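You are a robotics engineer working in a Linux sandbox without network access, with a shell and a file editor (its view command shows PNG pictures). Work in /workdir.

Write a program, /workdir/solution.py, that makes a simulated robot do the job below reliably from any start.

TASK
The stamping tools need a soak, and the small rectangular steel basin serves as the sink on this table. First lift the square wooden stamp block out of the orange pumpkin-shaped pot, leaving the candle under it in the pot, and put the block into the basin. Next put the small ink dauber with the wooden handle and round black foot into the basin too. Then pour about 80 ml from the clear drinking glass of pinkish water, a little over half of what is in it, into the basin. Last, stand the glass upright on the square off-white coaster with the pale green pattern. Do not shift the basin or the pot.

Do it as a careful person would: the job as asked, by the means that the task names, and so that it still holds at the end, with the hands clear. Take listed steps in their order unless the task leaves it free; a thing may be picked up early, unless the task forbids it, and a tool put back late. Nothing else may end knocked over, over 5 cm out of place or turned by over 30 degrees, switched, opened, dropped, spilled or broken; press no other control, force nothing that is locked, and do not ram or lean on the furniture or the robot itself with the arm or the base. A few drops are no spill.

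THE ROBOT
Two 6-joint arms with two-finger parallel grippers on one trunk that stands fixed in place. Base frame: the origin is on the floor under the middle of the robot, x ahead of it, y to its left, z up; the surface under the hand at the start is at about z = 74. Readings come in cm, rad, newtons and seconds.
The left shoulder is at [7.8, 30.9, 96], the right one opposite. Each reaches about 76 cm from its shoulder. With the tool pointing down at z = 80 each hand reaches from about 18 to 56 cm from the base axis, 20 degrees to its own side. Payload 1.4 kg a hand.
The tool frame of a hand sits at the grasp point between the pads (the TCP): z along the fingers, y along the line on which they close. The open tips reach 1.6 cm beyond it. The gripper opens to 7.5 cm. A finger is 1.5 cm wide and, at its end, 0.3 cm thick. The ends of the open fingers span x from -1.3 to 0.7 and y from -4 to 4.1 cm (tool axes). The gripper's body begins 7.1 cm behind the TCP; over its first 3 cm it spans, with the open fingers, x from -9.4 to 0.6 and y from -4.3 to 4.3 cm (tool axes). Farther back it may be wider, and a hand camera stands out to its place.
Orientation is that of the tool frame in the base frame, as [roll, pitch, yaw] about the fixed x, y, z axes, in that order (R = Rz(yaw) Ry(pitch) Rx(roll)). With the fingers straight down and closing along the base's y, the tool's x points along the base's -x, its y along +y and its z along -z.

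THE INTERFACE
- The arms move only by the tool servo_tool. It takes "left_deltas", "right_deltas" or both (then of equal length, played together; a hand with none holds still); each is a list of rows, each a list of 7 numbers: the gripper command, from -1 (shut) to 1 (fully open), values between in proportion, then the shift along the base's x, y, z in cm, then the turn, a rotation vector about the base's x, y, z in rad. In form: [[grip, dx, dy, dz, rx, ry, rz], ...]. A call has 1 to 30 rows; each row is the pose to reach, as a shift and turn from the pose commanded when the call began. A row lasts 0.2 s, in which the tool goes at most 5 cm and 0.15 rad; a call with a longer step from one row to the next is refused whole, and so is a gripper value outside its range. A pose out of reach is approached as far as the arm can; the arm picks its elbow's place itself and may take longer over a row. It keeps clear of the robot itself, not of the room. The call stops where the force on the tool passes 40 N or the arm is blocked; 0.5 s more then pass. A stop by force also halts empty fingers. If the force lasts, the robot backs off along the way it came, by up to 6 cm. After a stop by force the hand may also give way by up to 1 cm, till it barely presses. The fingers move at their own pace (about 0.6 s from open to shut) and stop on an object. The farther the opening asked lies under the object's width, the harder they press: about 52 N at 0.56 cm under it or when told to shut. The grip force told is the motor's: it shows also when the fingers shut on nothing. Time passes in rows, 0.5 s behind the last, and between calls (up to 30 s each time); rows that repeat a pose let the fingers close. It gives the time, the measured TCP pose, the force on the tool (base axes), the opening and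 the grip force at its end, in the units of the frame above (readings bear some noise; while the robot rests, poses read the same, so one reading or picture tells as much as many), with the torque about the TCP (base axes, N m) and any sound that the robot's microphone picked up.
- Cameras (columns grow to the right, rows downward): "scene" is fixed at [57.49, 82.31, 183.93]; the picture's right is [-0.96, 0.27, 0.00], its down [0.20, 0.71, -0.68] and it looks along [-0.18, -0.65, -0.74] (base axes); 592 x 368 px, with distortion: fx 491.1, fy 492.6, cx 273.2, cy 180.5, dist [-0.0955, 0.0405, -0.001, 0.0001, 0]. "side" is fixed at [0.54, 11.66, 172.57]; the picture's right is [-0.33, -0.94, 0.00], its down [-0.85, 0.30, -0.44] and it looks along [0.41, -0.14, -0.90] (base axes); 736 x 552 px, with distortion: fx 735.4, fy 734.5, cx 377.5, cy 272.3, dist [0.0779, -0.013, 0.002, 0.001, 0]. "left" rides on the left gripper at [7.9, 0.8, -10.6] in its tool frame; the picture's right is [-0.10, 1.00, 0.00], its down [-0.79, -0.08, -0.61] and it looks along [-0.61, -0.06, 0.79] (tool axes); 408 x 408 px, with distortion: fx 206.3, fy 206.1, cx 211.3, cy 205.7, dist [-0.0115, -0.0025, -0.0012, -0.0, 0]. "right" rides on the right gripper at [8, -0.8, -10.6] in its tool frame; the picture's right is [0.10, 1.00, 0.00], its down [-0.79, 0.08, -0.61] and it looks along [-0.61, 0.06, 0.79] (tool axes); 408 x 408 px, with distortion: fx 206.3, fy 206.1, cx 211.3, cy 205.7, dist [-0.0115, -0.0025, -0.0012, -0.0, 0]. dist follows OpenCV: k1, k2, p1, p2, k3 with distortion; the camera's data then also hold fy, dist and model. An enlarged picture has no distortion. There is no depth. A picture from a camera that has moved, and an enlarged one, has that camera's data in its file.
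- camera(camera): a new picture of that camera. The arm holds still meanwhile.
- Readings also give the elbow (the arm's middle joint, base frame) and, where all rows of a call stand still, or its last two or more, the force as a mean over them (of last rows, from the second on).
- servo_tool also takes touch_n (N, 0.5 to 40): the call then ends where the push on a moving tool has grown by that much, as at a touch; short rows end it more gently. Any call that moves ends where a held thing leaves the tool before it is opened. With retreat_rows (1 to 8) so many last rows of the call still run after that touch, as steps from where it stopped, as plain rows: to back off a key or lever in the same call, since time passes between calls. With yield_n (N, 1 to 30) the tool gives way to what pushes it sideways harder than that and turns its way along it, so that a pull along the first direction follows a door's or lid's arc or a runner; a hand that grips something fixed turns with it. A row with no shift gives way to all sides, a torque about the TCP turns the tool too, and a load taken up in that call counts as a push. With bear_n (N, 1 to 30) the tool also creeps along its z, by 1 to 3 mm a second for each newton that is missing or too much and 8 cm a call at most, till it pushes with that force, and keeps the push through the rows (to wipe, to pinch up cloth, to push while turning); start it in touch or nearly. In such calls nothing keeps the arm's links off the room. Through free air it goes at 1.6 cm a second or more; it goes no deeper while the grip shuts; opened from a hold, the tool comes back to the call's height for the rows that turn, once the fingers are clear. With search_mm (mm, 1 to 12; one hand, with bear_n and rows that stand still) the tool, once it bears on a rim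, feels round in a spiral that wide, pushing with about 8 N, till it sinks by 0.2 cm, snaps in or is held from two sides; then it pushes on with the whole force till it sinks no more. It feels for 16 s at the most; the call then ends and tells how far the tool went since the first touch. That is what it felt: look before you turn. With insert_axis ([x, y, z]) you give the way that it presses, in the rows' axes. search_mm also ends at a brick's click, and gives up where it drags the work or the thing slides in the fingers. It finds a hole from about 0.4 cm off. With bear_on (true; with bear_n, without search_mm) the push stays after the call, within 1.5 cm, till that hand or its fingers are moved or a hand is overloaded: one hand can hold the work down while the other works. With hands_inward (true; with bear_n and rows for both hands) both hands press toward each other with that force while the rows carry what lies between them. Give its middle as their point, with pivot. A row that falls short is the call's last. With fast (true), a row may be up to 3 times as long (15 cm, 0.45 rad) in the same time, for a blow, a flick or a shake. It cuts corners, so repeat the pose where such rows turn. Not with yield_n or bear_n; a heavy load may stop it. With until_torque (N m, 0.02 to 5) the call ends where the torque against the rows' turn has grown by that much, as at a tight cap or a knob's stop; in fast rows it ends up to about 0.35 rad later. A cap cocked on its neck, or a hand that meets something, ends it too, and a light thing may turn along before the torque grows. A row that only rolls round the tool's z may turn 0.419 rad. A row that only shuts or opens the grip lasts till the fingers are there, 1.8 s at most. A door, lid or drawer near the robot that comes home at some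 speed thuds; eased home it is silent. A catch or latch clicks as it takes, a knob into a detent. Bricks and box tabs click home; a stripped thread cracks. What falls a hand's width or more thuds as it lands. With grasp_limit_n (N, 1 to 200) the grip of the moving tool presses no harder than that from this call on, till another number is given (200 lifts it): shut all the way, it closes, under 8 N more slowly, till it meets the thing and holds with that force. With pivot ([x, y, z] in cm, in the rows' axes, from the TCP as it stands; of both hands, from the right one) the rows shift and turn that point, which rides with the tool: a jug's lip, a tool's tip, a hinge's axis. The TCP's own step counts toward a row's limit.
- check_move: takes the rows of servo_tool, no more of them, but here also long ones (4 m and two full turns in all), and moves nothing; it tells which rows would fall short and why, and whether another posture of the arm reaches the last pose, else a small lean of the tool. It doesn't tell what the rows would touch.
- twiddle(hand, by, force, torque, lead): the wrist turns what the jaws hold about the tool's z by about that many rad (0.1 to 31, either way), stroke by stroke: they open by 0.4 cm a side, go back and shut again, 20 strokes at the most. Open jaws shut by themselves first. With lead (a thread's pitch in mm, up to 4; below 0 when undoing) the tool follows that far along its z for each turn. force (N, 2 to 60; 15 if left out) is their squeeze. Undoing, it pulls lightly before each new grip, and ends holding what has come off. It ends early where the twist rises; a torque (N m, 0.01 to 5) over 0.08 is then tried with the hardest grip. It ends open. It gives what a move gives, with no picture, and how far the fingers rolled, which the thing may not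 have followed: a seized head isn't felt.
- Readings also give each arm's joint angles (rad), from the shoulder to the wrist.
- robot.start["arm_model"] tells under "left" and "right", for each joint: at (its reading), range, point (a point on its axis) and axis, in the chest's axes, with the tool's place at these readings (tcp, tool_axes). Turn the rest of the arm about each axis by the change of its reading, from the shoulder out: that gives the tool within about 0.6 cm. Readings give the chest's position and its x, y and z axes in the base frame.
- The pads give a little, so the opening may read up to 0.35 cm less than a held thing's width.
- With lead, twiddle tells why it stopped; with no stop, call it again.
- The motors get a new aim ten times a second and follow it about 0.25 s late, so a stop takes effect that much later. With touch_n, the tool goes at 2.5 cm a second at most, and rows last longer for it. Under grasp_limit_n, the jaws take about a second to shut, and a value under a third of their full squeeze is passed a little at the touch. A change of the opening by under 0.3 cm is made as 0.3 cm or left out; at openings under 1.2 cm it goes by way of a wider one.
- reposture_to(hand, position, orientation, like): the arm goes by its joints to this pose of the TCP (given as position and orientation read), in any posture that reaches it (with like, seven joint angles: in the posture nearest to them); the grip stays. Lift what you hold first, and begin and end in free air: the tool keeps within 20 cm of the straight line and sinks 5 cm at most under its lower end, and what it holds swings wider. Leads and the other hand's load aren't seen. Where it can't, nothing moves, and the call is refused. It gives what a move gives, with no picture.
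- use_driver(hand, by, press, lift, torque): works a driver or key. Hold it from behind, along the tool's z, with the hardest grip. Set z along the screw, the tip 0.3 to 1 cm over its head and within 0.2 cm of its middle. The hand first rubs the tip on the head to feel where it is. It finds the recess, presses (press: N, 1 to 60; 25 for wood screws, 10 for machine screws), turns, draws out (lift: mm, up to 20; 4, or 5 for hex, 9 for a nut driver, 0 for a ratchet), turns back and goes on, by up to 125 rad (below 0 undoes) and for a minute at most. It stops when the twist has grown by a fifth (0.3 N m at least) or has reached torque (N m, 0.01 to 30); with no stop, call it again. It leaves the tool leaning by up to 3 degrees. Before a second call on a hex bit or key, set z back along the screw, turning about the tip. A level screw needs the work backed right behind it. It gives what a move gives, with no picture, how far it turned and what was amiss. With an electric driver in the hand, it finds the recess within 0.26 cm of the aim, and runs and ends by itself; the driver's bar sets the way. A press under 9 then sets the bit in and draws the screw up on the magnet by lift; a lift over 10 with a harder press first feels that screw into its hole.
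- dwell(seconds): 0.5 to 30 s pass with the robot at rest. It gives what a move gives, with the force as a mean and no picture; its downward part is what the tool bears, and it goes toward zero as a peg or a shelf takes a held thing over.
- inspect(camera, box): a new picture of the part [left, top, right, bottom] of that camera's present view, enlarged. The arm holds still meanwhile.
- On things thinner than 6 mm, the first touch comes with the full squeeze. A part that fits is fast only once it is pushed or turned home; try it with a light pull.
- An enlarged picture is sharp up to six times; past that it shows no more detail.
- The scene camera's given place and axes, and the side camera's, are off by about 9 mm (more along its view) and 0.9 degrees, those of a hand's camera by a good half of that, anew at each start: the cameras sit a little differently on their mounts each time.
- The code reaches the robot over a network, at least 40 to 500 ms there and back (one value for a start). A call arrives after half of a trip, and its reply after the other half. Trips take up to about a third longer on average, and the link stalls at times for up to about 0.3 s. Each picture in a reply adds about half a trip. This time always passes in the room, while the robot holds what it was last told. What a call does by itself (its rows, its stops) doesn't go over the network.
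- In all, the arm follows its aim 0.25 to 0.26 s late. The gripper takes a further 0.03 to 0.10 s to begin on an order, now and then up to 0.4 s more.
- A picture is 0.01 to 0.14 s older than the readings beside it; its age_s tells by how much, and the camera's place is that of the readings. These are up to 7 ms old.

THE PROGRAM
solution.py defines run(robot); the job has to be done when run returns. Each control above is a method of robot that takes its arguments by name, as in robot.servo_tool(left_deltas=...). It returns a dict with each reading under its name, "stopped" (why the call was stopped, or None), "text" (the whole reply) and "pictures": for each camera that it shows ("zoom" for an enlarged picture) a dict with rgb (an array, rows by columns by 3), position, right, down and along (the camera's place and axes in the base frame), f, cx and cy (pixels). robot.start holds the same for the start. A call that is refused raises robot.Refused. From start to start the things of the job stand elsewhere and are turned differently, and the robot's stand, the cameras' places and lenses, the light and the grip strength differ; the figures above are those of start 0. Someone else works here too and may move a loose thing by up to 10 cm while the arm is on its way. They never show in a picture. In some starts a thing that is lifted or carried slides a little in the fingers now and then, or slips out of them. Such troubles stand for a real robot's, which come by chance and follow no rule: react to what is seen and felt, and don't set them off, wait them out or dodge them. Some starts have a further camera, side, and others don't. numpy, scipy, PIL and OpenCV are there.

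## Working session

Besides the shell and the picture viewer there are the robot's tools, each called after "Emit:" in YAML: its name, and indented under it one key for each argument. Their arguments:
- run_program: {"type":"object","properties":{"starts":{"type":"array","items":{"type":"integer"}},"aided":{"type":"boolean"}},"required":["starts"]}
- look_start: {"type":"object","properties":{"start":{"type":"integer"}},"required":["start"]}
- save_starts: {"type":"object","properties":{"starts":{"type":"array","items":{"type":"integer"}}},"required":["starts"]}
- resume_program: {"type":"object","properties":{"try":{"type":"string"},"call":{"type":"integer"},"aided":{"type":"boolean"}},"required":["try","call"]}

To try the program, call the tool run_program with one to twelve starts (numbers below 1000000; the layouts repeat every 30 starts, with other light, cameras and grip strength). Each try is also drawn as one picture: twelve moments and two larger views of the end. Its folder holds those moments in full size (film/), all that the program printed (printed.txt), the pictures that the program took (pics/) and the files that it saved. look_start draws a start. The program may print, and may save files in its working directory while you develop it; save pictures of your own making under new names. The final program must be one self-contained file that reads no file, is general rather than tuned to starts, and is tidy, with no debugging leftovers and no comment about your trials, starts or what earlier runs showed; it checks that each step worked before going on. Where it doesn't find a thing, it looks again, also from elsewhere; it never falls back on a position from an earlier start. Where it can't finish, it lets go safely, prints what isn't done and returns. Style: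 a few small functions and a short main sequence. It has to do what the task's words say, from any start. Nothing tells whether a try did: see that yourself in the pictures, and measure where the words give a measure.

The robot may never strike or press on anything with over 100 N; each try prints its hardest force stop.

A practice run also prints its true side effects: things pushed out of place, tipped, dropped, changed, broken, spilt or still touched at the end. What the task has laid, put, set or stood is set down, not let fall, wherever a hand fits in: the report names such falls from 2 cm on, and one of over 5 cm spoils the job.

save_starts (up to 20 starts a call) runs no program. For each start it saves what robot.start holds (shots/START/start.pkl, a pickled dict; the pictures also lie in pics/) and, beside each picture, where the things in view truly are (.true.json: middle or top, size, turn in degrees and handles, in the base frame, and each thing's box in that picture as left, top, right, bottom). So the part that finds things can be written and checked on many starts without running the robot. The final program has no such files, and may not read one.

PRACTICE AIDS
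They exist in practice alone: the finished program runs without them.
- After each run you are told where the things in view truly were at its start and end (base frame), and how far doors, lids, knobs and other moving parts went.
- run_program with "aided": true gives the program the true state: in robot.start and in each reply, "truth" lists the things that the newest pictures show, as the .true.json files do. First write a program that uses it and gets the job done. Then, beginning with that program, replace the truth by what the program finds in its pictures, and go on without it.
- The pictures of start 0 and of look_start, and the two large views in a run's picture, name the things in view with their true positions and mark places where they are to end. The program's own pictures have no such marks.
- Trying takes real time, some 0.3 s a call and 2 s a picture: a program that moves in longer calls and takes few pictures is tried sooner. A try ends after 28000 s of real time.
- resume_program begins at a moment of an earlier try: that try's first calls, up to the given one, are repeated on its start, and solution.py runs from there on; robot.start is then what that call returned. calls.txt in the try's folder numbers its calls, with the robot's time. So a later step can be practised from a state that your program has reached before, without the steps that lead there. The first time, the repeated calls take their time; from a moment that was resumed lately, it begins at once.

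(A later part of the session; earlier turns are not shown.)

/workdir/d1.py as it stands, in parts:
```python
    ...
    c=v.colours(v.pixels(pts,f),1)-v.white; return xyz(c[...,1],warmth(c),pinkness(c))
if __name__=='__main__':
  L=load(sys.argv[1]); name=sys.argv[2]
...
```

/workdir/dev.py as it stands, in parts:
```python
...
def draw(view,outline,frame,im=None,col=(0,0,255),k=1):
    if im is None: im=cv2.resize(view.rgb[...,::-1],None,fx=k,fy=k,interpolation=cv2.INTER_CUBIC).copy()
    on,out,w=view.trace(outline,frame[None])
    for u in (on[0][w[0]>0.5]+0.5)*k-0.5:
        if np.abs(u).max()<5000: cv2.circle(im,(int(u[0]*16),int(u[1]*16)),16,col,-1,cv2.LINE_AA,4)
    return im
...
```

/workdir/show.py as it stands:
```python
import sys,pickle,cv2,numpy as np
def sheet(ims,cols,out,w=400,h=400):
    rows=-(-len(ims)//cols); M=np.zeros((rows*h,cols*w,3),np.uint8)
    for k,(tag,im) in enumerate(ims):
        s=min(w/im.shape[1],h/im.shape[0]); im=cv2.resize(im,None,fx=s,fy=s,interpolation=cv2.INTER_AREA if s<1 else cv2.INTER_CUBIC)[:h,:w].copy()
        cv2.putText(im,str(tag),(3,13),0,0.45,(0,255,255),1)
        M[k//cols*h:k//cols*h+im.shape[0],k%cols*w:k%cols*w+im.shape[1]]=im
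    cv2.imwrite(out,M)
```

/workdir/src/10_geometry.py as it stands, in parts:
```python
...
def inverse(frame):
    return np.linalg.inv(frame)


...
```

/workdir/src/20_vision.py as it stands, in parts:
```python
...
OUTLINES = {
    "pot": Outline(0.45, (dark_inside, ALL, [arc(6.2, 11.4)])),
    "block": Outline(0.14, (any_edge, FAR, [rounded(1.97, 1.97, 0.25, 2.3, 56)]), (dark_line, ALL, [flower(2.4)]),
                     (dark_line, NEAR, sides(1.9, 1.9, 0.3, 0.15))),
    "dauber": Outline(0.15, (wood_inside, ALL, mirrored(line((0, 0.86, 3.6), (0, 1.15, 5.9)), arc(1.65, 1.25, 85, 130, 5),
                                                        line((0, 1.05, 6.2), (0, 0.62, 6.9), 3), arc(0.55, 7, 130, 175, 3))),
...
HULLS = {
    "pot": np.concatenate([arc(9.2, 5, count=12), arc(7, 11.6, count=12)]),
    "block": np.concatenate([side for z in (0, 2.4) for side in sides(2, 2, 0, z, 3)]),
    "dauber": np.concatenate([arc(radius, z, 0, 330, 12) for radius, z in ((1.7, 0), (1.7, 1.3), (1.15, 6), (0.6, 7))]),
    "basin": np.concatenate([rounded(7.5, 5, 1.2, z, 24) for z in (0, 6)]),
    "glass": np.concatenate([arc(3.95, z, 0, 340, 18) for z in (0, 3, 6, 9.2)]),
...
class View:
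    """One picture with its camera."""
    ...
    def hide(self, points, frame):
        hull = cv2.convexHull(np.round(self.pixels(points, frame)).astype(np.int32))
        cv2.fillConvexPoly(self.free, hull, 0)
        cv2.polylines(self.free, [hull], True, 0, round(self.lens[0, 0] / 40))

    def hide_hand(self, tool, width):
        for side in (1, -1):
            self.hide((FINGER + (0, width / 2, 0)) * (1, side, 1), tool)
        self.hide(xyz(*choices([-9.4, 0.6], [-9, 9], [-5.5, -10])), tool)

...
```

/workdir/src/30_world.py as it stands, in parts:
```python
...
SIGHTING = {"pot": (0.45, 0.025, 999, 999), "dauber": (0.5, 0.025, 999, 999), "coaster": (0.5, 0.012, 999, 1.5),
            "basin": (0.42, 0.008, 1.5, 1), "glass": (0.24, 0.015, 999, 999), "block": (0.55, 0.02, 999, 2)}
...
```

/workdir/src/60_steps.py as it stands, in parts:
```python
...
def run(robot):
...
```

Emit:
run_program:
  starts: [1,2,3,5,6,7]
  aided: true

```text
start 1: the program ran to its end; ended at 250 s after 145 calls; force stops 0; side effects: none; picture: runs/009_start1/film.png
truly, at the start (base frame, cm): flower rubber stamp middle [42.0, 20.0, 82.7], turned 0.0 degrees; cleaner tank middle [50.0, 0.0, 77.0], turned 0.0 degrees; ink dauber middle [49.0, -8.6, 77.5], turned -46.0 degrees; dye cup middle [50.6, -25.8, 78.6], turned -131.0 degrees; coaster blank middle [38.7, -23.2, 74.3], turned -86.0 degrees; pumpkin bowl middle [42.0, 20.0, 79.8], turned 0.0 degrees; pillar candle middle [42.0, 20.0, 78.0], turned 0.0 degrees; stamp set middle [64.8, -27.4, 119.1], turned -90.0 degrees; folder wallet middle [63.8, -1.2, 116.7], turned -90.0 degrees; right paper tower top drawer middle [45.7, -25.3, 61.2], slid to 0.0 (shut 0.0, open 27.0)
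truly, at the end (base frame, cm): flower rubber stamp middle [46.3, 0.5, 77.0], turned -6.0 degrees; cleaner tank middle [50.0, 0.0, 77.0], turned 0.0 degrees; ink dauber middle [51.9, -1.6, 76.9], turned -87.0 degrees; dye cup middle [39.8, -23.9, 79.2], turned 177.0 degrees; coaster blank middle [38.7, -23.2, 74.3], turned -86.0 degrees; pumpkin bowl middle [42.0, 20.0, 79.8], turned 0.0 degrees; pillar candle middle [42.0, 20.0, 78.0], turned 0.0 degrees; stamp set middle [64.8, -40.2, 119.1], turned -90.0 degrees; stamp set middle [64.8, -27.4, 119.1], turned -90.0 degrees
truly, parts that move: right paper tower top drawer slides from 0 (shut) to 270 (open) mm: 0 at the start, 0 to 0 on the way, 0 at the end; left paper tower top drawer slides from 0 (shut) to 270 (open) mm: 0 at the start, 0 to 0 on the way, 0 at the end; left paper tower fifth drawer slides from 0 (shut) to 270 (open) mm: 0 at the start, 0 to 0 on the way, 0 at the end; right paper tower sixth drawer slides from 0 (shut) to 270 (open) mm: 0 at the start, 0 to 0 on the way, 0 at the end; stamping platform lid turns from 0 (shut) to 125 (open) degrees: -0 at the start, -0 to -0 on the way, -0 at the end
 t230 r 11 ( 35.9 -25.7  86.9 h -50 p 40) -> ( 35.4 -25.8  87.0 h -51 p 40) d[-0.49 -0.12  0.12] w0.58 F[ 3.  3. -3.] fix[-0.2 -0.7 -0.8 -5.4  2.7  1.1] 
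  131 t231 r  1 ( 35.9 -25.7  86.9 h -50 p 40) -> ( 35.9 -25.7  87.1 h -51 p 40) d[ 0.01 -0.06  0.22] w0.58 F[ 0.  2. -3.] fix[-0.2 -0.7 -0.8 -5.4  2.7  1.1] 
     132 r   coaster 0.58 ( 39.0 -24.1  73.9 y   3 t  1) true( 38.7 -23.2  74.0 y -86 t  0)
     132 r   coaster 0.58 ( 39.0 -24.1  73.9 y   3 t  1) true( 38.7 -23.2  74.0 y -86 t  0)
     133 r Z coaster 0.62 ( 38.9 -24.0  73.9 y   3 t  1) true( 38.7 -23.2  74.0 y -86 t  0)
        take coaster chi 1.9 miss [-0.16  0.76  0.09]
== set_down  cpu 42
  134 t233 r  1 ( 35.9 -25.7  86.9 h -50 p 40) -> ( 35.9 -25.7  86.8 h -50 p 41) d[-0.02  0.05 -0.09] w0.58 F[ 2.  1. -2.] fix[-0.3  0.2 -0.8 -6.3  2.8  1.3] 
  135 t234 r  3 ( 35.9 -25.7  83.9 h -50 p 40) -> ( 35.9 -25.8  84.1 h -50 p 40) d[-0.02 -0.09  0.29] w0.58 F[-0.  0. -1.] fix[-0.3  0.2 -0.8 -6.3  2.8  1.3] 
  136 t236 r  1 ( 35.9 -25.7  83.9 h -50 p 40) -> ( 35.9 -25.7  83.7 h -50 p 40) d[-0.03 -0.03 -0.13] w0.58 F[ 2.  0. -2.] fix[-0.3  0.2 -0.8 -6.3  2.8  1.3] 
  137 t238 r  7 ( 35.9 -25.7  81.9 h -50 p 40) -> ( 36.8 -25.6  82.8 h -50 p 42) d[0.87 0.09 0.94] w0.58 F[-0. -1.  4.] fix[-0.3  0.2 -0.8 -6.3  2.8  1.3] {'touch_n': 8}
  139 t240 r  2 ( 36.8 -25.6  82.8 h -50 p 42) -> ( 36.9 -25.6  82.7 h -50 p 42) d[ 0.09  0.07 -0.1 ] w3.60 F[-0.  0.  3.] fix[-0.3  0.2 -0.8 -6.3  2.8  1.3] {'grasp_limit_n': 200}
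  140 t241 r  4 ( 36.9 -25.6  86.7 h -50 p 42) -> ( 36.8 -25.6  85.9 h -51 p 41) d[-0.15 -0.02 -0.76] w3.60 F[ 0. -1. -2.] fix[-0.3  0.2 -0.8 -6.3  2.8  1.3] 
  141 t244 r  8 ( 34.8 -23.3  89.9 h -51 p 41) -> ( 35.1 -22.9  90.9 h -51 p 42) d[0.25 0.31 1.01] w3.60 F[-0. -1.  2.] fix[-0.3  0.2 -0.8 -6.3  2.8  1.3] 
  142 t245 r  1 ( 34.8 -23.3  89.9 h -51 p 41) -> ( 34.8 -23.2  89.8 h -51 p 41) d[-0.01  0.04 -0.11] w3.60 F[1. 1. 2.] fix[-0.3  0.2 -0.8 -6.3  2.8  1.3] 
     143 r   glass   0.72 ( 40.1 -24.1  74.6 y 144 t  4) true( 39.8 -23.9  74.6 y 177 t  0)
     143 r   glass   0.68 ( 40.1 -24.1  74.6 y 144 t  4) true( 39.8 -23.9  74.6 y 177 t  0)
     144 r Z glass   0.79 ( 40.1 -24.1  74.6 y 144 t  4) true( 39.8 -23.9  74.6 y 177 t  0)
        take glass chi 1.2 miss [ 0.45 -0.29  0.14]
  145 t250 r 18 ( 24.0 -40.0 104.0 h -10 p 10) -> ( 24.0 -40.0 103.9 h -13 p  7) d[-0.02 -0.04 -0.14] w3.60 F[-2.  2. -3.] fix[-0.1  0.4 -0.7 -6.6  3.1  1.6] 






























end clock 250 cpu 43

start 2: the program ran to its end; ended at 47 s after 25 calls; force stops 0; side effects: candle is still touched; picture: runs/009_start2/film.png
truly, at the start (base frame, cm): flower rubber stamp middle [47.0, 25.0, 82.7], turned 0.0 degrees; cleaner tank middle [59.5, 1.0, 77.0], turned -98.0 degrees; ink dauber middle [41.3, -4.4, 77.5], turned 53.0 degrees; dye cup middle [67.5, -23.8, 78.6], turned 46.0 degrees; coaster blank middle [49.1, -19.7, 74.3], turned -7.0 degrees; pumpkin bowl middle [47.0, 25.0, 79.8], turned 0.0 degrees; pillar candle middle [47.0, 25.0, 78.0], turned 0.0 degrees; stamp set middle [69.8, -22.4, 119.1], turned -90.0 degrees; paper pad middle [49.9, -20.4, 61.6], turned -90.0 degrees
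truly, at the end (base frame, cm): flower rubber stamp middle [47.0, 25.0, 82.7], turned 0.0 degrees; cleaner tank middle [59.5, 1.0, 77.0], turned -98.0 degrees; ink dauber middle [41.3, -4.4, 77.5], turned 53.0 degrees; dye cup middle [67.5, -23.8, 78.6], turned 46.0 degrees; coaster blank middle [49.1, -19.7, 74.3], turned -7.0 degrees; pumpkin bowl middle [47.0, 25.0, 79.8], turned 0.0 degrees; pillar candle middle [46.9, 25.0, 78.0], turned 0.0 degrees; left paper tower top drawer middle [50.8, 24.3, 60.2], slid to 0.0 (shut 0.0, open 27.0); note block middle [72.8, 12.0, 81.1], turned -90.0 degrees; paper pad middle [49.9, 24.2, 49.9], turned -90.0 degrees; left paper tower fifth drawer middle [50.8, 24.3, 49.9], slid to 0.0 (shut 0.0, open 27.0); ribbon spool middle [78.0, 11.5, 76.0], turned -90.0 degrees; stamp set middle [79.7, 45.9, 85.9], turned -90.0 degrees; stamp set middle [82.3, 45.9, 85.9], turned -90.0 degrees; ribbon box middle [85.8, 11.5, 82.2], turned -90.0 degrees; ribbon box lid middle [85.8, 11.5, 90.1], turned -90.0 degrees
truly, parts that move: left paper tower top drawer slides from 0 (shut) to 270 (open) mm: 0 at the start, 0 to 0 on the way, 0 at the end; left paper tower fifth drawer slides from 0 (shut) to 270 (open) mm: 0 at the start, 0 to 0 on the way, 0 at the end
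 fix[ 0.2 -0.2 -0.   0.1 -0.8 -0.6] 
     15 l   pot     0.77 ( 47.7  25.2  73.9 y 101 t  1) true( 47.0  25.0  74.0 y   0 t  0)
        take pot chi 1.5 miss [-0.97  1.27  0.06]
     15 l   dauber  0.58 ( 42.7  -3.8  73.1 y  84 t  0) true( 41.3  -4.4  74.0 y  53 t  0)
        take dauber chi 1.0 miss [0.86 0.39 0.89]
     15 l   coaster 0.29 ( 44.8 -16.9  74.6 y  80 t  0) true( 49.1 -19.7  74.0 y  -7 t  0)
     15 l   block   0.74 ( 48.1  24.4  81.1 y  -0 t  1) true( 47.0  25.0  81.5 y   0 t  0)
     15 l   block   0.73 ( 48.1  24.5  81.1 y  -0 t  1) true( 47.0  25.0  81.5 y   0 t  0)
     16 l Z block   0.81 ( 48.1  24.7  81.3 y  -0 t  1) true( 47.0  25.0  81.5 y   0 t  0)
        take block chi 0.1 miss [-0.14 -0.05  0.14]
  17 t36 l 10 ( 48.1  25.6  87.6 h -90 p 40) -> ( 47.9  25.4  87.9 h -90 p 40) d[-0.18 -0.15  0.3 ] w7.50 F[-3. -1. -0.] fix[ 1.   0.1  0.3 -1.6  1.1 -0.1] 
     18 l   dauber  0.37 ( 44.5  -1.6  73.3 y  85 t  1) true( 41.3  -4.4  74.0 y  53 t  0)
     18 l   coaster 0.65 ( 47.5 -20.9  74.5 y  -3 t  1) true( 49.1 -19.7  74.0 y  -7 t  0)
        take coaster chi 11.3 miss [ 1.88  0.88 -0.53]
     18 l   block   0.67 ( 48.1  24.8  81.5 y   1 t  1) true( 47.0  25.0  81.5 y   0 t  0)
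     18 l   block   0.67 ( 48.1  24.9  81.5 y   1 t  1) true( 47.0  25.0  81.5 y   0 t  0)
     19 l Z block   0.68 ( 48.1  24.8  81.5 y   1 t  1) true( 47.0  25.0  81.5 y   0 t  0)
        take block chi 1.7 miss [-0.13 -0.22 -0.06]
  20 t40 l  1 ( 48.2  25.6  87.6 h -89 p 40) -> ( 48.2  25.7  87.6 h -89 p 40) d[ 0.05  0.12 -0.07] w5.80 F[-5. -2.  0.] fix[ 1.1  0.1  0.3 -0.9  0.9  1.5] 
  21 t42 l  1 ( 48.2  25.6  87.6 h -89 p 40) -> ( 48.2  25.6  87.5 h -89 p 40) d[ 0.05  0.02 -0.1 ] w5.80 F[-4. -2. -1.] fix[ 1.1  0.1  0.3 -0.9  0.9  1.5] 
  22 t44 l  5 ( 48.2  25.6  83.6 h -89 p 40) -> ( 48.4  25.6  83.9 h -90 p 40) d[0.25 0.   0.32] w5.80 F[-0. -1.  2.] fix[ 1.1  0.1  0.3 -0.9  0.9  1.5] 
  23 t45 l  1 ( 48.2  25.6  83.6 h -89 p 40) -> ( 48.3  25.6  83.6 h -90 p 40) d[ 0.15  0.05 -0.05] w5.80 F[ 4. -0.  2.] fix[ 1.1  0.1  0.3 -0.9  0.9  1.5] 
  24 t46 l  1 ( 48.2  25.6  83.6 h -89 p 40) -> ( 48.1  25.5  83.2 h -89 p 40) d[-0.1  -0.11 -0.47] w5.80 F[2. 1. 1.] fix[ 1.1  0.1  0.3 -0.9  0.9  1.5] 
  25 t47 l  2 ( 48.1  25.5  83.2 h -89 p 40) -> ( 48.1  25.5  83.1 h -89 p 40) d[ 0.01  0.02 -0.02] w5.49 F[4. 1. 1.] fix[ 1.1  0.1  0.3 -0.9  0.9  1.5] {'grasp_limit_n': 30}
Not done: the block is not in the fingers






























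end clock 47 cpu 11

start 3: the program ran to its end; ended at 241 s after 144 calls; force stops 0; side effects: none; picture: runs/009_start3/film.png
truly, at the start (base frame, cm): flower rubber stamp middle [42.0, 15.0, 82.7], turned 0.0 degrees; cleaner tank middle [47.6, -7.7, 77.0], turned -110.0 degrees; ink dauber middle [32.5, -14.4, 77.5], turned 1.0 degrees; dye cup middle [56.3, -28.5, 78.6], turned -158.0 degrees; coaster blank middle [32.2, -28.3, 74.3], turned -89.0 degrees; pumpkin bowl middle [42.0, 15.0, 79.8], turned 0.0 degrees; pillar candle middle [42.0, 15.0, 78.0], turned 0.0 degrees; stamp set middle [64.8, -32.4, 119.1], turned -90.0 degrees; folder wallet middle [63.8, -6.2, 116.7], turned -90.0 degrees; right paper tower top drawer middle [45.7, -30.3, 61.2], slid to 0.0 (shut 0.0, open 27.0)
truly, at the end (base frame, cm): flower rubber stamp middle [48.3, -5.6, 76.8], turned -21.0 degrees; cleaner tank middle [47.6, -7.7, 77.0], turned -110.0 degrees; ink dauber middle [45.2, -8.7, 77.9], turned 72.0 degrees; dye cup middle [33.4, -28.6, 79.2], turned 99.0 degrees; coaster blank middle [32.3, -28.3, 74.3], turned -89.0 degrees; pumpkin bowl middle [42.0, 15.0, 79.8], turned 0.0 degrees; pillar candle middle [42.0, 15.0, 78.0], turned 0.0 degrees; stamp set middle [64.8, -32.4, 119.1], turned -90.0 degrees
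truly, parts that move: right paper tower top drawer slides from 0 (shut) to 270 (open) mm: 0 at the start, 0 to 0 on the way, 0 at the end; left paper tower top drawer slides from 0 (shut) to 270 (open) mm: 0 at the start, 0 to 0 on the way, 0 at the end; left paper tower fifth drawer slides from 0 (shut) to 270 (open) mm: 0 at the start, 0 to 0 on the way, 0 at the end; right paper tower sixth drawer slides from 0 (shut) to 270 (open) mm: 0 at the start, 0 to 0 on the way, 0 at the end; right paper tower fifth drawer slides from 0 (shut) to 270 (open) mm: 0 at the start, 0 to 0 on the way, 0 at the end
.4  86.3 h -30 p 29) d[-0.36 -0.09 -0.22] w0.40 F[-3. -4. -3.] fix[ 0.5 -0.7 -0.4  1.9  1.4 -1.8] 
  133 t226 r  1 ( 34.4 -25.3  86.6 h -30 p 30) -> ( 34.5 -25.2  86.5 h -30 p 30) d[ 0.05  0.11 -0.03] w0.40 F[-4. -4. -4.] fix[ 0.5 -0.7 -0.4  1.9  1.4 -1.8] 
  134 t227 r  3 ( 34.4 -25.3  83.6 h -30 p 30) -> ( 34.6 -25.1  84.0 h -30 p 30) d[0.19 0.19 0.45] w0.40 F[ 0.  1. -1.] fix[ 0.5 -0.7 -0.4  1.9  1.4 -1.8] 
  135 t228 r  1 ( 34.4 -25.3  83.6 h -30 p 30) -> ( 34.6 -25.3  83.6 h -30 p 30) d[0.17 0.06 0.09] w0.40 F[1. 0. 1.] fix[ 0.5 -0.7 -0.4  1.9  1.4 -1.8] 
  136 t229 r  1 ( 34.4 -25.3  83.6 h -30 p 30) -> ( 34.6 -25.3  83.6 h -30 p 30) d[0.17 0.05 0.08] w0.40 F[-2. -1. -0.] fix[ 0.5 -0.7 -0.4  1.9  1.4 -1.8] 
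   !! 137 stopped in row 4 (right hand): the force on the tool changed by as much as was asked; the commanded pose now lies on the row's line, as far along as the tool got | right joints allow a turn about the tool's z of: [1.222, -2.967] stopped in row 4 (right hand): the force on the tool changed by as much as was asked; the commanded pose now lies on the row's line, as far along as the tool got
  137 t231 r  7 ( 34.4 -25.3  81.6 h -30 p 30) -> ( 34.6 -25.2  83.6 h -30 p 30) d[0.12 0.18 2.06] w0.40 F[-1.  0.  0.] fix[ 0.5 -0.7 -0.4  1.9  1.4 -1.8] {'touch_n': 8}
  139 t232 r  2 ( 34.6 -25.2  83.6 h -30 p 30) -> ( 34.6 -25.2  83.6 h -30 p 30) d[0. 0. 0.] w3.60 F[-2. -1. -0.] fix[ 0.5 -0.7 -0.4  1.9  1.4 -1.8] {'grasp_limit_n': 200}
  140 t234 r  4 ( 34.6 -25.2  87.6 h -30 p 30) -> ( 34.3 -25.2  87.1 h -30 p 30) d[-0.26 -0.09 -0.5 ] w3.60 F[ 0. -0. -2.] fix[ 0.5 -0.7 -0.4  1.9  1.4 -1.8] 
  141 t236 r  8 ( 33.2 -21.1  93.1 h -30 p 30) -> ( 33.5 -21.1  94.0 h -30 p 30) d[0.32 0.08 0.89] w3.60 F[0. 1. 2.] fix[ 0.5 -0.7 -0.4  1.9  1.4 -1.8] 
     142 r   block   0.22 ( 50.1  -5.0  74.7 y  54 t  1) true( 48.3  -5.6  75.4 y -21 t  3)
     142 r   dauber  0.29 ( 45.9  -8.6  74.6 y-163 t  1) true( 45.2  -8.7  74.4 y  72 t  0)
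     142 r   glass   0.70 ( 34.1 -28.6  74.4 y 132 t  1) true( 33.4 -28.6  74.6 y  99 t  0)
     142 r   glass   0.70 ( 34.1 -28.6  74.4 y 132 t  1) true( 33.4 -28.6  74.6 y  99 t  0)
     143 r Z glass   0.82 ( 34.1 -28.6  74.4 y 131 t  1) true( 33.4 -28.6  74.6 y  99 t  0)
        take glass chi 7.7 miss [-0.57  0.98  1.22]
  144 t241 r 10 ( 24.0 -40.0 104.0 h -10 p 10) -> ( 23.9 -40.1 103.4 h -10 p 10) d[-0.06 -0.13 -0.58] w3.60 F[-2.  2. -4.] fix[-0.1 -0.4 -0.   0.4  1.4 -2.3] 






























end clock 241 cpu 45

start 5: the program ran to its end; ended at 159 s after 101 calls; force stops 0; side effects: dye cup is still touched; picture: runs/009_start5/film.png
truly, at the start (base frame, cm): flower rubber stamp middle [42.0, 15.0, 82.7], turned 0.0 degrees; cleaner tank middle [50.0, -5.7, 77.0], turned 10.0 degrees; ink dauber middle [44.9, -15.6, 77.5], turned -95.0 degrees; dye cup middle [50.4, -30.1, 78.6], turned 155.0 degrees; coaster blank middle [33.9, -16.7, 74.3], turned 90.0 degrees; stamp set middle [64.8, -32.4, 119.1], turned -90.0 degrees; pumpkin bowl middle [42.0, 15.0, 79.8], turned 0.0 degrees; pillar candle middle [42.0, 15.0, 78.0], turned 0.0 degrees; folder wallet middle [63.8, -6.2, 116.7], turned -90.0 degrees; right paper tower top drawer middle [45.7, -30.3, 61.2], slid to 0.0 (shut 0.0, open 27.0)
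truly, at the end (base frame, cm): flower rubber stamp middle [48.3, -5.8, 76.3], turned 10.0 degrees; cleaner tank middle [50.0, -5.7, 77.0], turned 10.0 degrees; ink dauber middle [54.1, -6.3, 77.9], turned -156.0 degrees; dye cup middle [33.3, -4.5, 87.9], turned 124.0 degrees; coaster blank middle [33.9, -16.7, 74.3], turned 90.0 degrees; pumpkin bowl middle [42.0, 15.0, 79.8], turned 0.0 degrees; pillar candle middle [42.0, 15.0, 78.0], turned -1.0 degrees; note block middle [67.8, 2.0, 81.1], turned -90.0 degrees; left paper tower top drawer middle [45.8, 14.3, 60.2], slid to 0.0 (shut 0.0, open 27.0); folder wallet middle [63.8, -6.2, 116.7], turned -90.0 degrees; ribbon spool middle [73.0, 1.5, 76.0], turned -90.0 degrees; right paper tower top drawer middle [45.7, -30.3, 61.2], slid to 0.0 (shut 0.0, open 27.0)
truly, parts that move: right paper tower top drawer slides from 0 (shut) to 270 (open) mm: 0 at the start, 0 to 0 on the way, 0 at the end; left paper tower top drawer slides from 0 (shut) to 270 (open) mm: 0 at the start, 0 to 0 on the way, 0 at the end; left paper tower fifth drawer slides from 0 (shut) to 270 (open) mm: 0 at the start, 0 to 0 on the way, 0 at the end; right paper tower sixth drawer slides from 0 (shut) to 270 (open) mm: 0 at the start, 0 to 0 on the way, 0 at the end; right paper tower fifth drawer slides from 0 (shut) to 270 (open) mm: 0 at the start, 0 to 0 on the way, 0 at the end
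   86 r   glass   0.26 ( 50.3 -30.6  73.8 y 165 t  4) true( 50.4 -30.1  74.0 y 155 t  0)
     86 r   glass   0.19 ( 50.3 -30.6  73.8 y 165 t  4) true( 50.4 -30.1  74.0 y 155 t  0)
     87 r Z glass   0.31 ( 50.3 -30.6  73.8 y 164 t  4) true( 50.4 -30.1  74.0 y 155 t  0)
        take glass chi 1.5 miss [-0.19  0.1   0.27]
  88 t142 r  1 ( 50.4 -27.2  86.2 h   0 p 50) -> ( 50.4 -27.1  86.1 h  -0 p 50) d[ 0.01  0.15 -0.07] w3.59 F[ 3. -0.  1.] fix[-0.7 -1.2  1.5  1.2 -4.4  1.8] 
  89 t143 r  1 ( 50.4 -27.2  86.2 h   0 p 50) -> ( 50.4 -27.1  86.1 h  -0 p 50) d[-0.01  0.11 -0.11] w3.59 F[ 1. -1.  1.] fix[-0.7 -1.2  1.5  1.2 -4.4  1.8] 
  90 t143 r  1 ( 50.4 -27.2  86.2 h   0 p 50) -> ( 50.5 -27.2  86.1 h  -0 p 50) d[ 0.02  0.05 -0.11] w3.59 F[ 2.  1. -0.] fix[-0.7 -1.2  1.5  1.2 -4.4  1.8] 
  91 t145 r  5 ( 50.4 -27.2  82.2 h   0 p 50) -> ( 50.6 -27.1  82.6 h  -0 p 50) d[0.14 0.13 0.44] w3.59 F[0. 0. 2.] fix[-0.7 -1.2  1.5  1.2 -4.4  1.8] 
  92 t146 r  1 ( 50.4 -27.2  82.2 h   0 p 50) -> ( 50.4 -27.2  82.2 h  -0 p 50) d[-0.02 -0.01  0.02] w3.59 F[0. 0. 2.] fix[-0.7 -1.2  1.5  1.2 -4.4  1.8] 
  93 t147 r  2 ( 50.4 -27.2  82.2 h  -0 p 50) -> ( 50.4 -27.4  82.2 h   0 p 50) d[ 0.01 -0.17 -0.06] w0.70 F[-2.  0.  2.] fix[-0.7 -1.2  1.5  1.2 -4.4  1.8] {'grasp_limit_n': 60}
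  94 t149 r  6 ( 50.4 -27.4  89.2 h   0 p 50) -> ( 48.2 -27.3  86.1 h   0 p 44) d[-2.22  0.07 -3.05] w0.70 F[ 3. -1. -6.] fix[-0.7 -1.2  1.5  1.2 -4.4  1.8] 
  95 t150 r  4 ( 50.4 -27.4  89.2 h   0 p 50) -> ( 50.1 -27.3  88.5 h   0 p 49) d[-0.35  0.12 -0.7 ] w0.70 F[ 2.  0. -6.] fix[-0.7 -1.2  1.5  1.2 -4.4  1.8] 
== pour  cpu 36
== approach basin cpu 36
  98 t156 r 19 ( 35.5  -4.3  93.2 h -31 p 50) -> ( 37.3  -4.3  95.3 h -32 p 53) d[1.79 0.   2.05] w0.70 F[-2. -4. -5.] fix[-0.7 -1.2  1.5  1.2 -4.4  1.8] 
  99 t157 r  2 ( 35.5  -4.3  93.2 h -31 p 50) -> ( 35.9  -4.4  93.5 h -31 p 51) d[ 0.36 -0.08  0.26] w0.70 F[ 2.  4. -3.] fix[-0.7 -1.2  1.5  1.2 -4.4  1.8] 
     100 r   block   0.15 ( 50.7  -9.6  74.9 y-110 t  1) true( 48.3  -5.8  75.0 y  10 t  3)
     100 r   dauber  0.38 ( 56.9  -9.9  75.3 y 161 t  2) true( 54.1  -6.3  74.4 y-156 t  0)
     100 r   basin   0.37 ( 52.4  -6.6  76.0 y 172 t  3) true( 50.0  -5.7  74.0 y  10 t  0)
     100 r   basin   0.31 ( 60.4 -10.3  74.3 y  82 t  2) true( 50.0  -5.7  74.0 y  10 t  0)
     101 r Z basin   0.26 ( 61.0  -9.9  74.3 y 159 t  3) true( 50.0  -5.7  74.0 y  10 t  0)
Not done: the basin is not in sight






























end clock 157 cpu 39

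start 6: the program ran to its end; ended at 108 s after 70 calls; force stops 0; side effects: ink dauber is still touched; picture: runs/009_start6/film.png
truly, at the start (base frame, cm): flower rubber stamp middle [42.0, 15.0, 82.7], turned 0.0 degrees; cleaner tank middle [56.4, -9.2, 77.0], turned -65.0 degrees; ink dauber middle [39.5, -8.3, 77.5], turned -178.0 degrees; dye cup middle [55.2, -29.1, 78.6], turned 31.0 degrees; coaster blank middle [37.2, -20.2, 74.3], turned 125.0 degrees; pumpkin bowl middle [42.0, 15.0, 79.8], turned 0.0 degrees; pillar candle middle [42.0, 15.0, 78.0], turned 0.0 degrees; stamp set middle [64.8, -32.4, 119.1], turned -90.0 degrees; folder wallet middle [63.8, -6.2, 116.7], turned -90.0 degrees; right paper tower top drawer middle [45.7, -30.3, 61.2], slid to 0.0 (shut 0.0, open 27.0); stamp set middle [64.8, -45.2, 119.1], turned -90.0 degrees
truly, at the end (base frame, cm): flower rubber stamp middle [56.7, -8.1, 76.2], turned 1.0 degrees; cleaner tank middle [56.3, -9.2, 77.0], turned -65.0 degrees; ink dauber middle [46.0, -21.9, 84.5], turned -112.0 degrees; dye cup middle [55.2, -29.1, 78.6], turned 31.0 degrees; coaster blank middle [37.2, -20.2, 74.3], turned 125.0 degrees; right paper tower top drawer middle [45.7, -30.3, 61.2], slid to 0.0 (shut 0.0, open 27.0); note block middle [67.8, 2.0, 81.1], turned -90.0 degrees; right paper tower sixth drawer middle [45.7, -30.3, 52.4], slid to 0.0 (shut 0.0, open 27.0); tape runner middle [83.5, -22.0, 88.8], turned -90.0 degrees; ribbon spool middle [73.0, 1.5, 76.0], turned -90.0 degrees; folder wallet middle [63.8, -6.2, 116.7], turned -90.0 degrees; magnetic platform middle [82.5, -24.0, 75.1], turned -90.0 degrees; pumpkin bowl middle [42.0, 15.0, 79.8], turned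 0.0 degrees; stamp set middle [64.8, -32.4, 119.1], turned -90.0 degrees; pillar candle middle [42.2, 15.0, 78.0], turned 0.0 degrees; spacer plate middle [85.0, -24.0, 76.8], turned -89.0 degrees
truly, parts that move: right paper tower top drawer slides from 0 (shut) to 270 (open) mm: 0 at the start, 0 to 0 on the way, 0 at the end; left paper tower top drawer slides from 0 (shut) to 270 (open) mm: 0 at the start, 0 to 0 on the way, 0 at the end; left paper tower fifth drawer slides from 0 (shut) to 270 (open) mm: 0 at the start, 0 to 0 on the way, 0 at the end; left paper tower fourth drawer slides from 0 (shut) to 270 (open) mm: 0 at the start, 0 to 0 on the way, 0 at the end; right paper tower sixth drawer slides from 0 (shut) to 270 (open) mm: 0 at the start, 0 to 0 on the way, 0 at the end; right paper tower fifth drawer slides from 0 (shut) to 270 (open) mm: 0 at the start, 0 to 0 on the way, 0 at the end
 -8.4  83.8 h  30 p 45) -> ( 39.9  -8.2  84.3 h  30 p 46) d[-0.07  0.16  0.47] w7.50 F[-4. -2. -0.] fix[ 0.6  0.4  0.5  0.2 -3.   1.4] 
  56 t90 r  1 ( 40.0  -8.4  83.8 h  30 p 45) -> ( 40.1  -8.5  83.8 h  30 p 45) d[ 0.15 -0.07 -0.  ] w7.50 F[-4. -3.  2.] fix[ 0.6  0.4  0.5  0.2 -3.   1.4] 
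     57 r   dauber  0.86 ( 40.9  -7.7  73.6 y-147 t  1) true( 39.5  -8.3  74.0 y-178 t  0)
     57 r   dauber  0.85 ( 40.9  -7.7  73.6 y-147 t  1) true( 39.5  -8.3  74.0 y-178 t  0)
     58 r Z dauber  0.89 ( 40.8  -7.9  73.8 y-147 t  1) true( 39.5  -8.3  74.0 y-178 t  0)
        take dauber chi 0.4 miss [0.21 0.07 0.21]
  59 t91 r  1 ( 40.0  -8.4  83.8 h  30 p 45) -> ( 40.2  -8.3  83.9 h  30 p 45) d[0.22 0.03 0.15] w4.80 F[ 1. -0.  2.] fix[ 0.6  0.4  0.6  0.  -2.6  1.4] 
  60 t92 r  1 ( 40.0  -8.4  83.8 h  30 p 45) -> ( 40.1  -8.5  83.7 h  30 p 45) d[ 0.11 -0.12 -0.06] w4.80 F[3. 2. 1.] fix[ 0.6  0.4  0.6  0.  -2.6  1.4] 
  61 t93 r  1 ( 40.0  -8.4  83.8 h  30 p 45) -> ( 39.9  -8.4  83.6 h  30 p 45) d[-0.06 -0.07 -0.15] w4.80 F[2. 0. 1.] fix[ 0.6  0.4  0.6  0.  -2.6  1.4] 
  62 t94 r  4 ( 40.0  -8.4  80.3 h  30 p 45) -> ( 40.0  -8.3  80.6 h  30 p 46) d[0.06 0.07 0.31] w4.80 F[ 1. -1.  2.] fix[ 0.6  0.4  0.6  0.  -2.6  1.4] 
  63 t95 r  1 ( 40.0  -8.4  80.3 h  30 p 45) -> ( 39.9  -8.4  80.2 h  30 p 45) d[-0.09 -0.07 -0.08] w4.80 F[-1. -1. -1.] fix[ 0.6  0.4  0.6  0.  -2.6  1.4] 
  64 t97 r  2 ( 39.9  -8.4  80.2 h  30 p 45) -> ( 39.8  -8.4  80.2 h  30 p 45) d[-0.04  0.04 -0.02] w2.25 F[-1. -1.  1.] fix[ 0.6  0.4  0.6  0.  -2.6  1.4] {'grasp_limit_n': 30}
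  65 t99 r  6 ( 39.8  -8.4  87.2 h  30 p 45) -> ( 39.5  -8.6  86.1 h  30 p 44) d[-0.38 -0.23 -1.05] w2.25 F[ 2. -0. -3.] fix[ 0.6  0.4  0.6  0.  -2.6  1.4] 
== approach basin cpu 21
  68 t105 r 27 ( 46.5 -22.5  86.8 h  96 p 45) -> ( 46.6 -22.1  87.6 h  96 p 43) d[0.12 0.35 0.83] w2.25 F[-4.  2. -0.] fix[ 0.6  0.4  0.6  0.  -2.6  1.4] 
     69 r   coaster 0.80 ( 37.5 -19.7  74.4 y  34 t  2) true( 37.2 -20.2  74.0 y 125 t  0)
        take coaster chi 0.7 miss [ 0.34 -0.55 -0.37]
     69 r   block   0.19 ( 57.6  -7.7  75.3 y -98 t  2) true( 56.7  -8.1  74.8 y   1 t  3)
     69 r   basin   0.34 ( 54.8  -5.8  72.9 y  94 t  1) true( 56.3  -9.2  74.0 y -65 t  0)
     69 r   basin   0.31 ( 51.5  -4.4  73.2 y  12 t  4) true( 56.3  -9.2  74.0 y -65 t  0)
     70 r Z basin   0.26 ( 51.6  -4.2  73.5 y   0 t  3) true( 56.3  -9.2  74.0 y -65 t  0)
Not done: the basin is not in sight






























end clock 105 cpu 24

start 7: the program ran to its end; ended at 154 s after 83 calls; force stops 0; side effects: none; picture: runs/009_start7/film.png
truly, at the start (base frame, cm): flower rubber stamp middle [42.0, 15.0, 82.7], turned 0.0 degrees; cleaner tank middle [52.7, -6.7, 77.0], turned 105.0 degrees; ink dauber middle [41.3, -14.6, 77.5], turned 165.0 degrees; dye cup middle [59.7, -35.2, 78.6], turned 14.0 degrees; coaster blank middle [40.1, -25.5, 74.3], turned -64.0 degrees; pumpkin bowl middle [42.0, 15.0, 79.8], turned 0.0 degrees; pillar candle middle [42.0, 15.0, 78.0], turned 0.0 degrees; stamp set middle [64.8, -32.4, 119.1], turned -90.0 degrees; folder wallet middle [63.8, -6.2, 116.7], turned -90.0 degrees; stamp set middle [64.8, -45.2, 119.1], turned -90.0 degrees; right paper tower top drawer middle [45.7, -30.3, 61.2], slid to 0.0 (shut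 0.0, open 27.0)
truly, at the end (base frame, cm): flower rubber stamp middle [52.1, -4.2, 76.3], turned -3.0 degrees; cleaner tank middle [52.4, -6.7, 77.0], turned 105.0 degrees; ink dauber middle [52.8, -11.4, 77.9], turned 100.0 degrees; dye cup middle [59.7, -35.2, 78.6], turned 14.0 degrees; coaster blank middle [40.1, -25.5, 74.3], turned -64.0 degrees; right paper tower top drawer middle [45.7, -30.3, 61.2], slid to 0.0 (shut 0.0, open 27.0); stamp set middle [64.8, -32.4, 119.1], turned -90.0 degrees; stamp set middle [64.8, -45.2, 119.1], turned -90.0 degrees; tape runner middle [83.5, -22.0, 88.8], turned -90.0 degrees; topper packet middle [74.9, -58.5, 78.2], turned -90.0 degrees; magnetic platform middle [82.5, -24.0, 75.1], turned -90.0 degrees; stamping platform middle [53.0, -71.2, 74.7], turned -90.0 degrees; tape tub middle [86.5, -24.0, 87.3], turned -90.0 degrees; right paper tower sixth drawer middle [45.7, -30.3, 52.4], slid to 0.0 (shut 0.0, open 27.0); spacer plate middle [85.0, -24.0, 76.8], turned -89.0 degrees; pumpkin bowl middle [42.0, 15.0, 79.8], turned 0.0 degrees
truly, parts that move: right paper tower top drawer slides from 0 (shut) to 270 (open) mm: 0 at the start, 0 to 0 on the way, 0 at the end; left paper tower top drawer slides from 0 (shut) to 270 (open) mm: 0 at the start, 0 to 0 on the way, 0 at the end; left paper tower fifth drawer slides from 0 (shut) to 270 (open) mm: 0 at the start, 0 to 0 on the way, 0 at the end; left paper tower fourth drawer slides from 0 (shut) to 270 (open) mm: 0 at the start, 0 to 0 on the way, 0 at the end; right paper tower sixth drawer slides from 0 (shut) to 270 (open) mm: 0 at the start, 0 to 0 on the way, 0 at the end; right paper tower fifth drawer slides from 0 (shut) to 270 (open) mm: 0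 at the start, 0 to 0 on the way, 0 at the end
cpu 26
  71 t129 r  1 ( 53.4 -10.7  88.4 h -47 p 35) -> ( 53.2 -10.5  87.0 h -47 p 35) d[-0.29  0.18 -1.31] w2.26 F[ 8.  7. -0.] fix[ 0.9  0.2  0.4  3.1  1.7 -0.4] 
  72 t130 r  1 ( 53.4 -10.7  88.4 h -47 p 35) -> ( 53.6 -10.7  88.4 h -48 p 35) d[ 0.19 -0.02  0.04] w2.26 F[ 6.  6. -1.] fix[ 0.9  0.2  0.4  3.1  1.7 -0.4] 
  73 t132 r  6 ( 53.4 -10.7  81.9 h -47 p 35) -> ( 53.9 -10.6  83.5 h -48 p 36) d[0.41 0.11 1.69] w2.26 F[-4. -1.  1.] fix[ 0.9  0.2  0.4  3.1  1.7 -0.4] 
  74 t133 r  2 ( 53.4 -10.7  81.9 h -47 p 35) -> ( 53.6 -10.7  82.0 h -47 p 35) d[ 0.12 -0.    0.15] w2.26 F[-4. -4.  2.] fix[ 0.9  0.2  0.4  3.1  1.7 -0.4] 
   !! 75 stopped in row 7 (right hand): the force on the tool changed by as much as was asked; the commanded pose now lies on the row's line, as far along as the tool got | right joints allow a turn about the tool's z of: [0.698, -3.491] stopped in row 7 (right hand): the force on the tool changed by as much as was asked; the commanded pose now lies on the row's line, as far along as the tool got
  75 t135 r  8 ( 53.4 -10.7  79.9 h -47 p 35) -> ( 53.5 -10.9  81.2 h -47 p 35) d[ 0.03 -0.25  1.32] w2.26 F[-7. -5. -0.] fix[ 0.9  0.2  0.4  3.1  1.7 -0.4] {'touch_n': 8}
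  77 t138 r  2 ( 53.5 -10.9  81.2 h -47 p 35) -> ( 53.4 -10.9  81.2 h -47 p 35) d[-0.04  0.06  0.06] w3.25 F[-0.  0.  0.] fix[ 0.9  0.2  0.4  3.1  1.7 -0.4] {'grasp_limit_n': 200}
  78 t140 r  7 ( 53.4 -10.9  88.7 h -47 p 35) -> ( 53.2 -11.1  87.6 h -47 p 35) d[-0.23 -0.21 -1.17] w3.25 F[-6. -3. -3.] fix[ 0.9  0.2  0.4  3.1  1.7 -0.4] 
  79 t141 r  1 ( 53.2 -11.1  88.6 h -47 p 35) -> ( 53.2 -11.0  88.6 h -47 p 34) d[0.03 0.06 0.04] w7.50 F[ 0.  1. -2.] fix[ 0.9  0.2  0.4  3.1  1.7 -0.4] 
     80 r   dauber  0.51 ( 54.2 -11.6  74.8 y 137 t  1) true( 52.8 -11.4  74.4 y 100 t  0)
     80 r   dauber  0.14 ( 56.5 -13.8  74.9 y 140 t  1) true( 52.8 -11.4  74.4 y 100 t  0)
     81 r Z dauber  0.59 ( 54.2 -11.6  74.9 y 137 t  2) true( 52.8 -11.4  74.4 y 100 t  0)
        take dauber chi 0.1 miss [0.03 0.14 0.05]
== pick_up glass cpu 26
== approach glass cpu 33
  82 t154 r 20 ( 52.4 -35.6  88.2 h  -0 p 55) -> ( 52.3 -35.6  89.1 h  -0 p 56) d[-0.13  0.01  0.94] w7.50 F[-7.  1.  0.] fix[ 0.8  0.2  0.5  3.1  1.7 -0.4] 
     83 r   glass   0.12 ( 60.0 -34.2  73.5 y-175 t  2) true( 59.7 -35.2  74.0 y  14 t  0)
     83 r   glass   0.09 ( 59.9 -34.2  73.5 y-174 t  2) true( 59.7 -35.2  74.0 y  14 t  0)
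Not done: the glass is not in sight






























end clock 154 cpu 33
```

```bash
cd /workdir; cat > lv.py <<'E'
# usage: lv.py out run:n,n,n run:n ... : sheet of logged pictures with the fits drawn
from dev import *
def load(run):
    return pickle.load(open(glob.glob(f'/workdir/runs/{run.replace("_","_start")}/log.pkl')[0],'rb'))
def view_from(e,mask=True):
    v=View(e['picture']); v.camera=e['camera']; v.white=e['white']
    if mask and e['width'] is not None:
        tool=v.camera@inverse(e['mount']); v.hide_hand(tool,e['width'])
        if e['load']: v.hide(HULLS[e['load'][0]],tool@e['load'][1])
    return v
if __name__=='__main__':
  ims=[]
  for a in sys.argv[2:]:
    r,ns=a.split(':'); ns=ns.split(',')
    for e in load(r):
        if ns==['all'] or str(e['n']) in ns:
            v=view_from(e); im=v.rgb[...,::-1].copy()
            for name,f,s,cam in e['found']:
                v.camera=cam
                if s>0.15: draw(v,OUTLINES[name],f,im,(0,0,255) if s>SIGHTING[name][0] else (255,0,0))
            if e['load']:
                v.camera=e['camera']; draw(v,OUTLINES[e['load'][0]],v.camera@inverse(e['mount'])@e['load'][1],im,(0,255,0))
            ims.append((f"{r}:{e['n']} {e['eye'][0]} {e['step']}",im))
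  c=min(len(ims),3 if len(ims)<10 else 4); sheet(ims,c,sys.argv[1],*([408,408] if c<4 else [340,340]))
E
python lv.py v/a.png 009_5:86,87,96,97,100 009_6:66,69 009_7:83,76; for s in 1 3; do grep -n -A45 '== pour' runs/009_start$s/printed.txt | grep -v take | grep -v '^[0-9]*-     ' | cut -c1-150 | head -14; done
```

```text
157:== pour  cpu 37
158-== approach basin cpu 37
159-  99 t173 r 20 ( 33.8  -7.1 103.2 h  41 p 40) -> ( 35.1  -7.8 103.8 h  41 p 40) d[ 1.28 -0.74  0.6 ] w0.58 F[-1. -1. -6.] fix[ 0.1 -0.  -1.1 -3.4 
160-  100 t174 r  2 ( 33.8  -7.1 103.2 h  41 p 40) -> ( 33.9  -7.0 103.8 h  42 p 41) d[0.06 0.05 0.56] w0.58 F[ 2.  3. -1.] fix[ 0.1 -0.  -1.1 -3.4  2
167-  103 t183 r 21 ( 53.3  -1.9  91.2 h  41 p 40) -> ( 52.7  -1.9  91.3 h  41 p 41) d[-0.52  0.01  0.11] w0.58 F[2. 1. 0.] fix[ 0.4 -0.7 -1.  -5.   1
168-  104 t184 r  1 ( 53.3  -1.9  91.2 h  41 p 40) -> ( 53.0  -2.1  90.4 h  41 p 40) d[-0.28 -0.2  -0.79] w0.58 F[-7. -3. -5.] fix[ 0.4 -0.7 -1.  -5. 
169-  105 t185 r  1 ( 53.3  -1.9  91.2 h  41 p 40) -> ( 53.5  -1.9  91.6 h  42 p 41) d[0.29 0.06 0.44] w0.58 F[-6. -1. -6.] fix[ 0.4 -0.7 -1.  -5.   1
173-  108 t187 r  1 ( 53.3  -1.9  91.2 h  41 p 40) -> ( 53.4  -1.8  91.2 h  42 p 40) d[0.14 0.16 0.05] w0.58 F[-1. -1. -3.] fix[ 0.4 -0.7 -1.  -5.   1
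174-  109 t188 r  1 ( 53.3  -1.9  91.2 h  41 p 40) -> ( 53.3  -2.0  91.0 h  41 p 40) d[ 0.07 -0.06 -0.21] w0.58 F[ 7.  4. -2.] fix[ 0.4 -0.7 -1.  -5. 
175-  110 t189 r  1 ( 53.3  -1.9  91.2 h  41 p 40) -> ( 53.2  -1.8  90.7 h  42 p 40) d[-0.1   0.1  -0.46] w0.58 F[ 2. -1. -3.] fix[ 0.4 -0.7 -1.  -5. 
176-  113 t193 r 11 ( 52.3  -1.5  93.9 h  35 p 67) -> ( 52.1  -1.7  92.0 h  44 p 62) d[-0.17 -0.12 -1.9 ] w0.58 F[ 5.  3. -5.] fix[ 0.4 -0.7 -1.  -5. 
177-  114 t195 r  3 ( 52.3  -1.5  93.9 h  35 p 67) -> ( 52.3  -1.4  93.9 h  36 p 68) d[0.09 0.12 0.03] w0.58 F[ 3.  2. -6.] fix[ 0.4 -0.7 -1.  -5.   1
178-  115 t196 r  1 ( 52.3  -1.5  93.9 h  35 p 67) -> ( 52.3  -1.5  93.8 h  34 p 68) d[ 0.03  0.05 -0.07] w0.58 F[-1. -1. -6.] fix[ 0.4 -0.7 -1.  -5. 
179-  118 t203 r 30 ( 50.2  -0.8  93.0 h  18 p 87) -> ( 51.1  -0.4  94.7 h  22 p 88) d[0.96 0.38 1.78] w0.58 F[ 1. -0. -1.] fix[ 0.4 -0.7 -1.  -5.   1
162:== pour  cpu 38
163-== approach basin cpu 38
164-   !! 102 None | right hand out of reach, approached as far as the arm can: row 18 (row 18: joint 4 at its end (1 is at the shoulder); short by 1.
165-  102 t175 r 61 ( 38.4  -7.6 100.8 h -30 p 30) -> ( 36.9  -8.1 102.4 h -30 p 26) d[-1.47 -0.52  1.57] w0.42 F[-4. -5. -8.] fix[ 0.1 -0.5 -0.2  1.5
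166-  103 t176 r  3 ( 38.4  -7.6 100.8 h -30 p 30) -> ( 38.2  -7.5 100.2 h -30 p 29) d[-0.18  0.11 -0.66] w0.40 F[ 0.  1. -4.] fix[ 0.1 -0.5 -0.2  1.5
173-  106 t185 r 24 ( 50.6  -4.3  90.9 h -30 p 30) -> ( 50.5  -5.2  91.1 h -30 p 30) d[-0.11 -0.89  0.23] w0.40 F[-7. -7. -6.] fix[ 0.2 -0.7  0.1  0.4
174-  107 t186 r  1 ( 50.6  -4.3  90.9 h -30 p 30) -> ( 50.6  -4.2  90.8 h -30 p 30) d[-0.07  0.09 -0.11] w0.40 F[-2. -2. -4.] fix[ 0.2 -0.7  0.1  0.4
178-  110 t189 r  1 ( 50.6  -4.3  90.9 h -30 p 30) -> ( 50.5  -4.2  90.8 h -30 p 30) d[-0.1   0.05 -0.07] w0.40 F[-5. -4. -5.] fix[ 0.2 -0.7  0.1  0.4
179-  113 t192 r 11 ( 50.5  -5.2  93.8 h -35 p 39) -> ( 49.9  -6.0  92.1 h -38 p 35) d[-0.55 -0.76 -1.74] w0.40 F[ 9.  4. -4.] fix[ 0.2 -0.7  0.1  0.4
180-  114 t193 r  2 ( 50.5  -5.2  93.8 h -35 p 39) -> ( 50.5  -5.3  93.4 h -37 p 39) d[ 0.06 -0.05 -0.39] w0.40 F[ 2.  2. -4.] fix[ 0.2 -0.7  0.1  0.4
181-  115 t194 r  1 ( 50.5  -5.2  93.8 h -35 p 39) -> ( 50.3  -5.3  93.4 h -35 p 39) d[-0.18 -0.11 -0.42] w0.40 F[-1.  1. -6.] fix[ 0.2 -0.7  0.1  0.4
182-  116 t195 r  1 ( 50.5  -5.2  93.8 h -35 p 39) -> ( 50.7  -5.2  94.2 h -35 p 40) d[0.19 0.03 0.32] w0.40 F[-2.  0. -6.] fix[ 0.2 -0.7  0.1  0.4  2
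183-  119 t202 r 30 ( 50.1  -7.5  93.1 h -51 p 59) -> ( 50.7  -7.1  93.9 h -53 p 59) d[0.56 0.35 0.8 ] w0.40 F[ 1.  1. -2.] fix[ 0.2 -0.7  0.1  0.4  2
184-  122 t208 r 25 ( 50.6  -4.3  90.9 h -30 p 30) -> ( 50.8  -3.8  92.7 h -26 p 25) d[0.18 0.44 1.85] w0.40 F[ 3.  1. -2.] fix[ 0.2 -0.7  0.1  0.4  2
```

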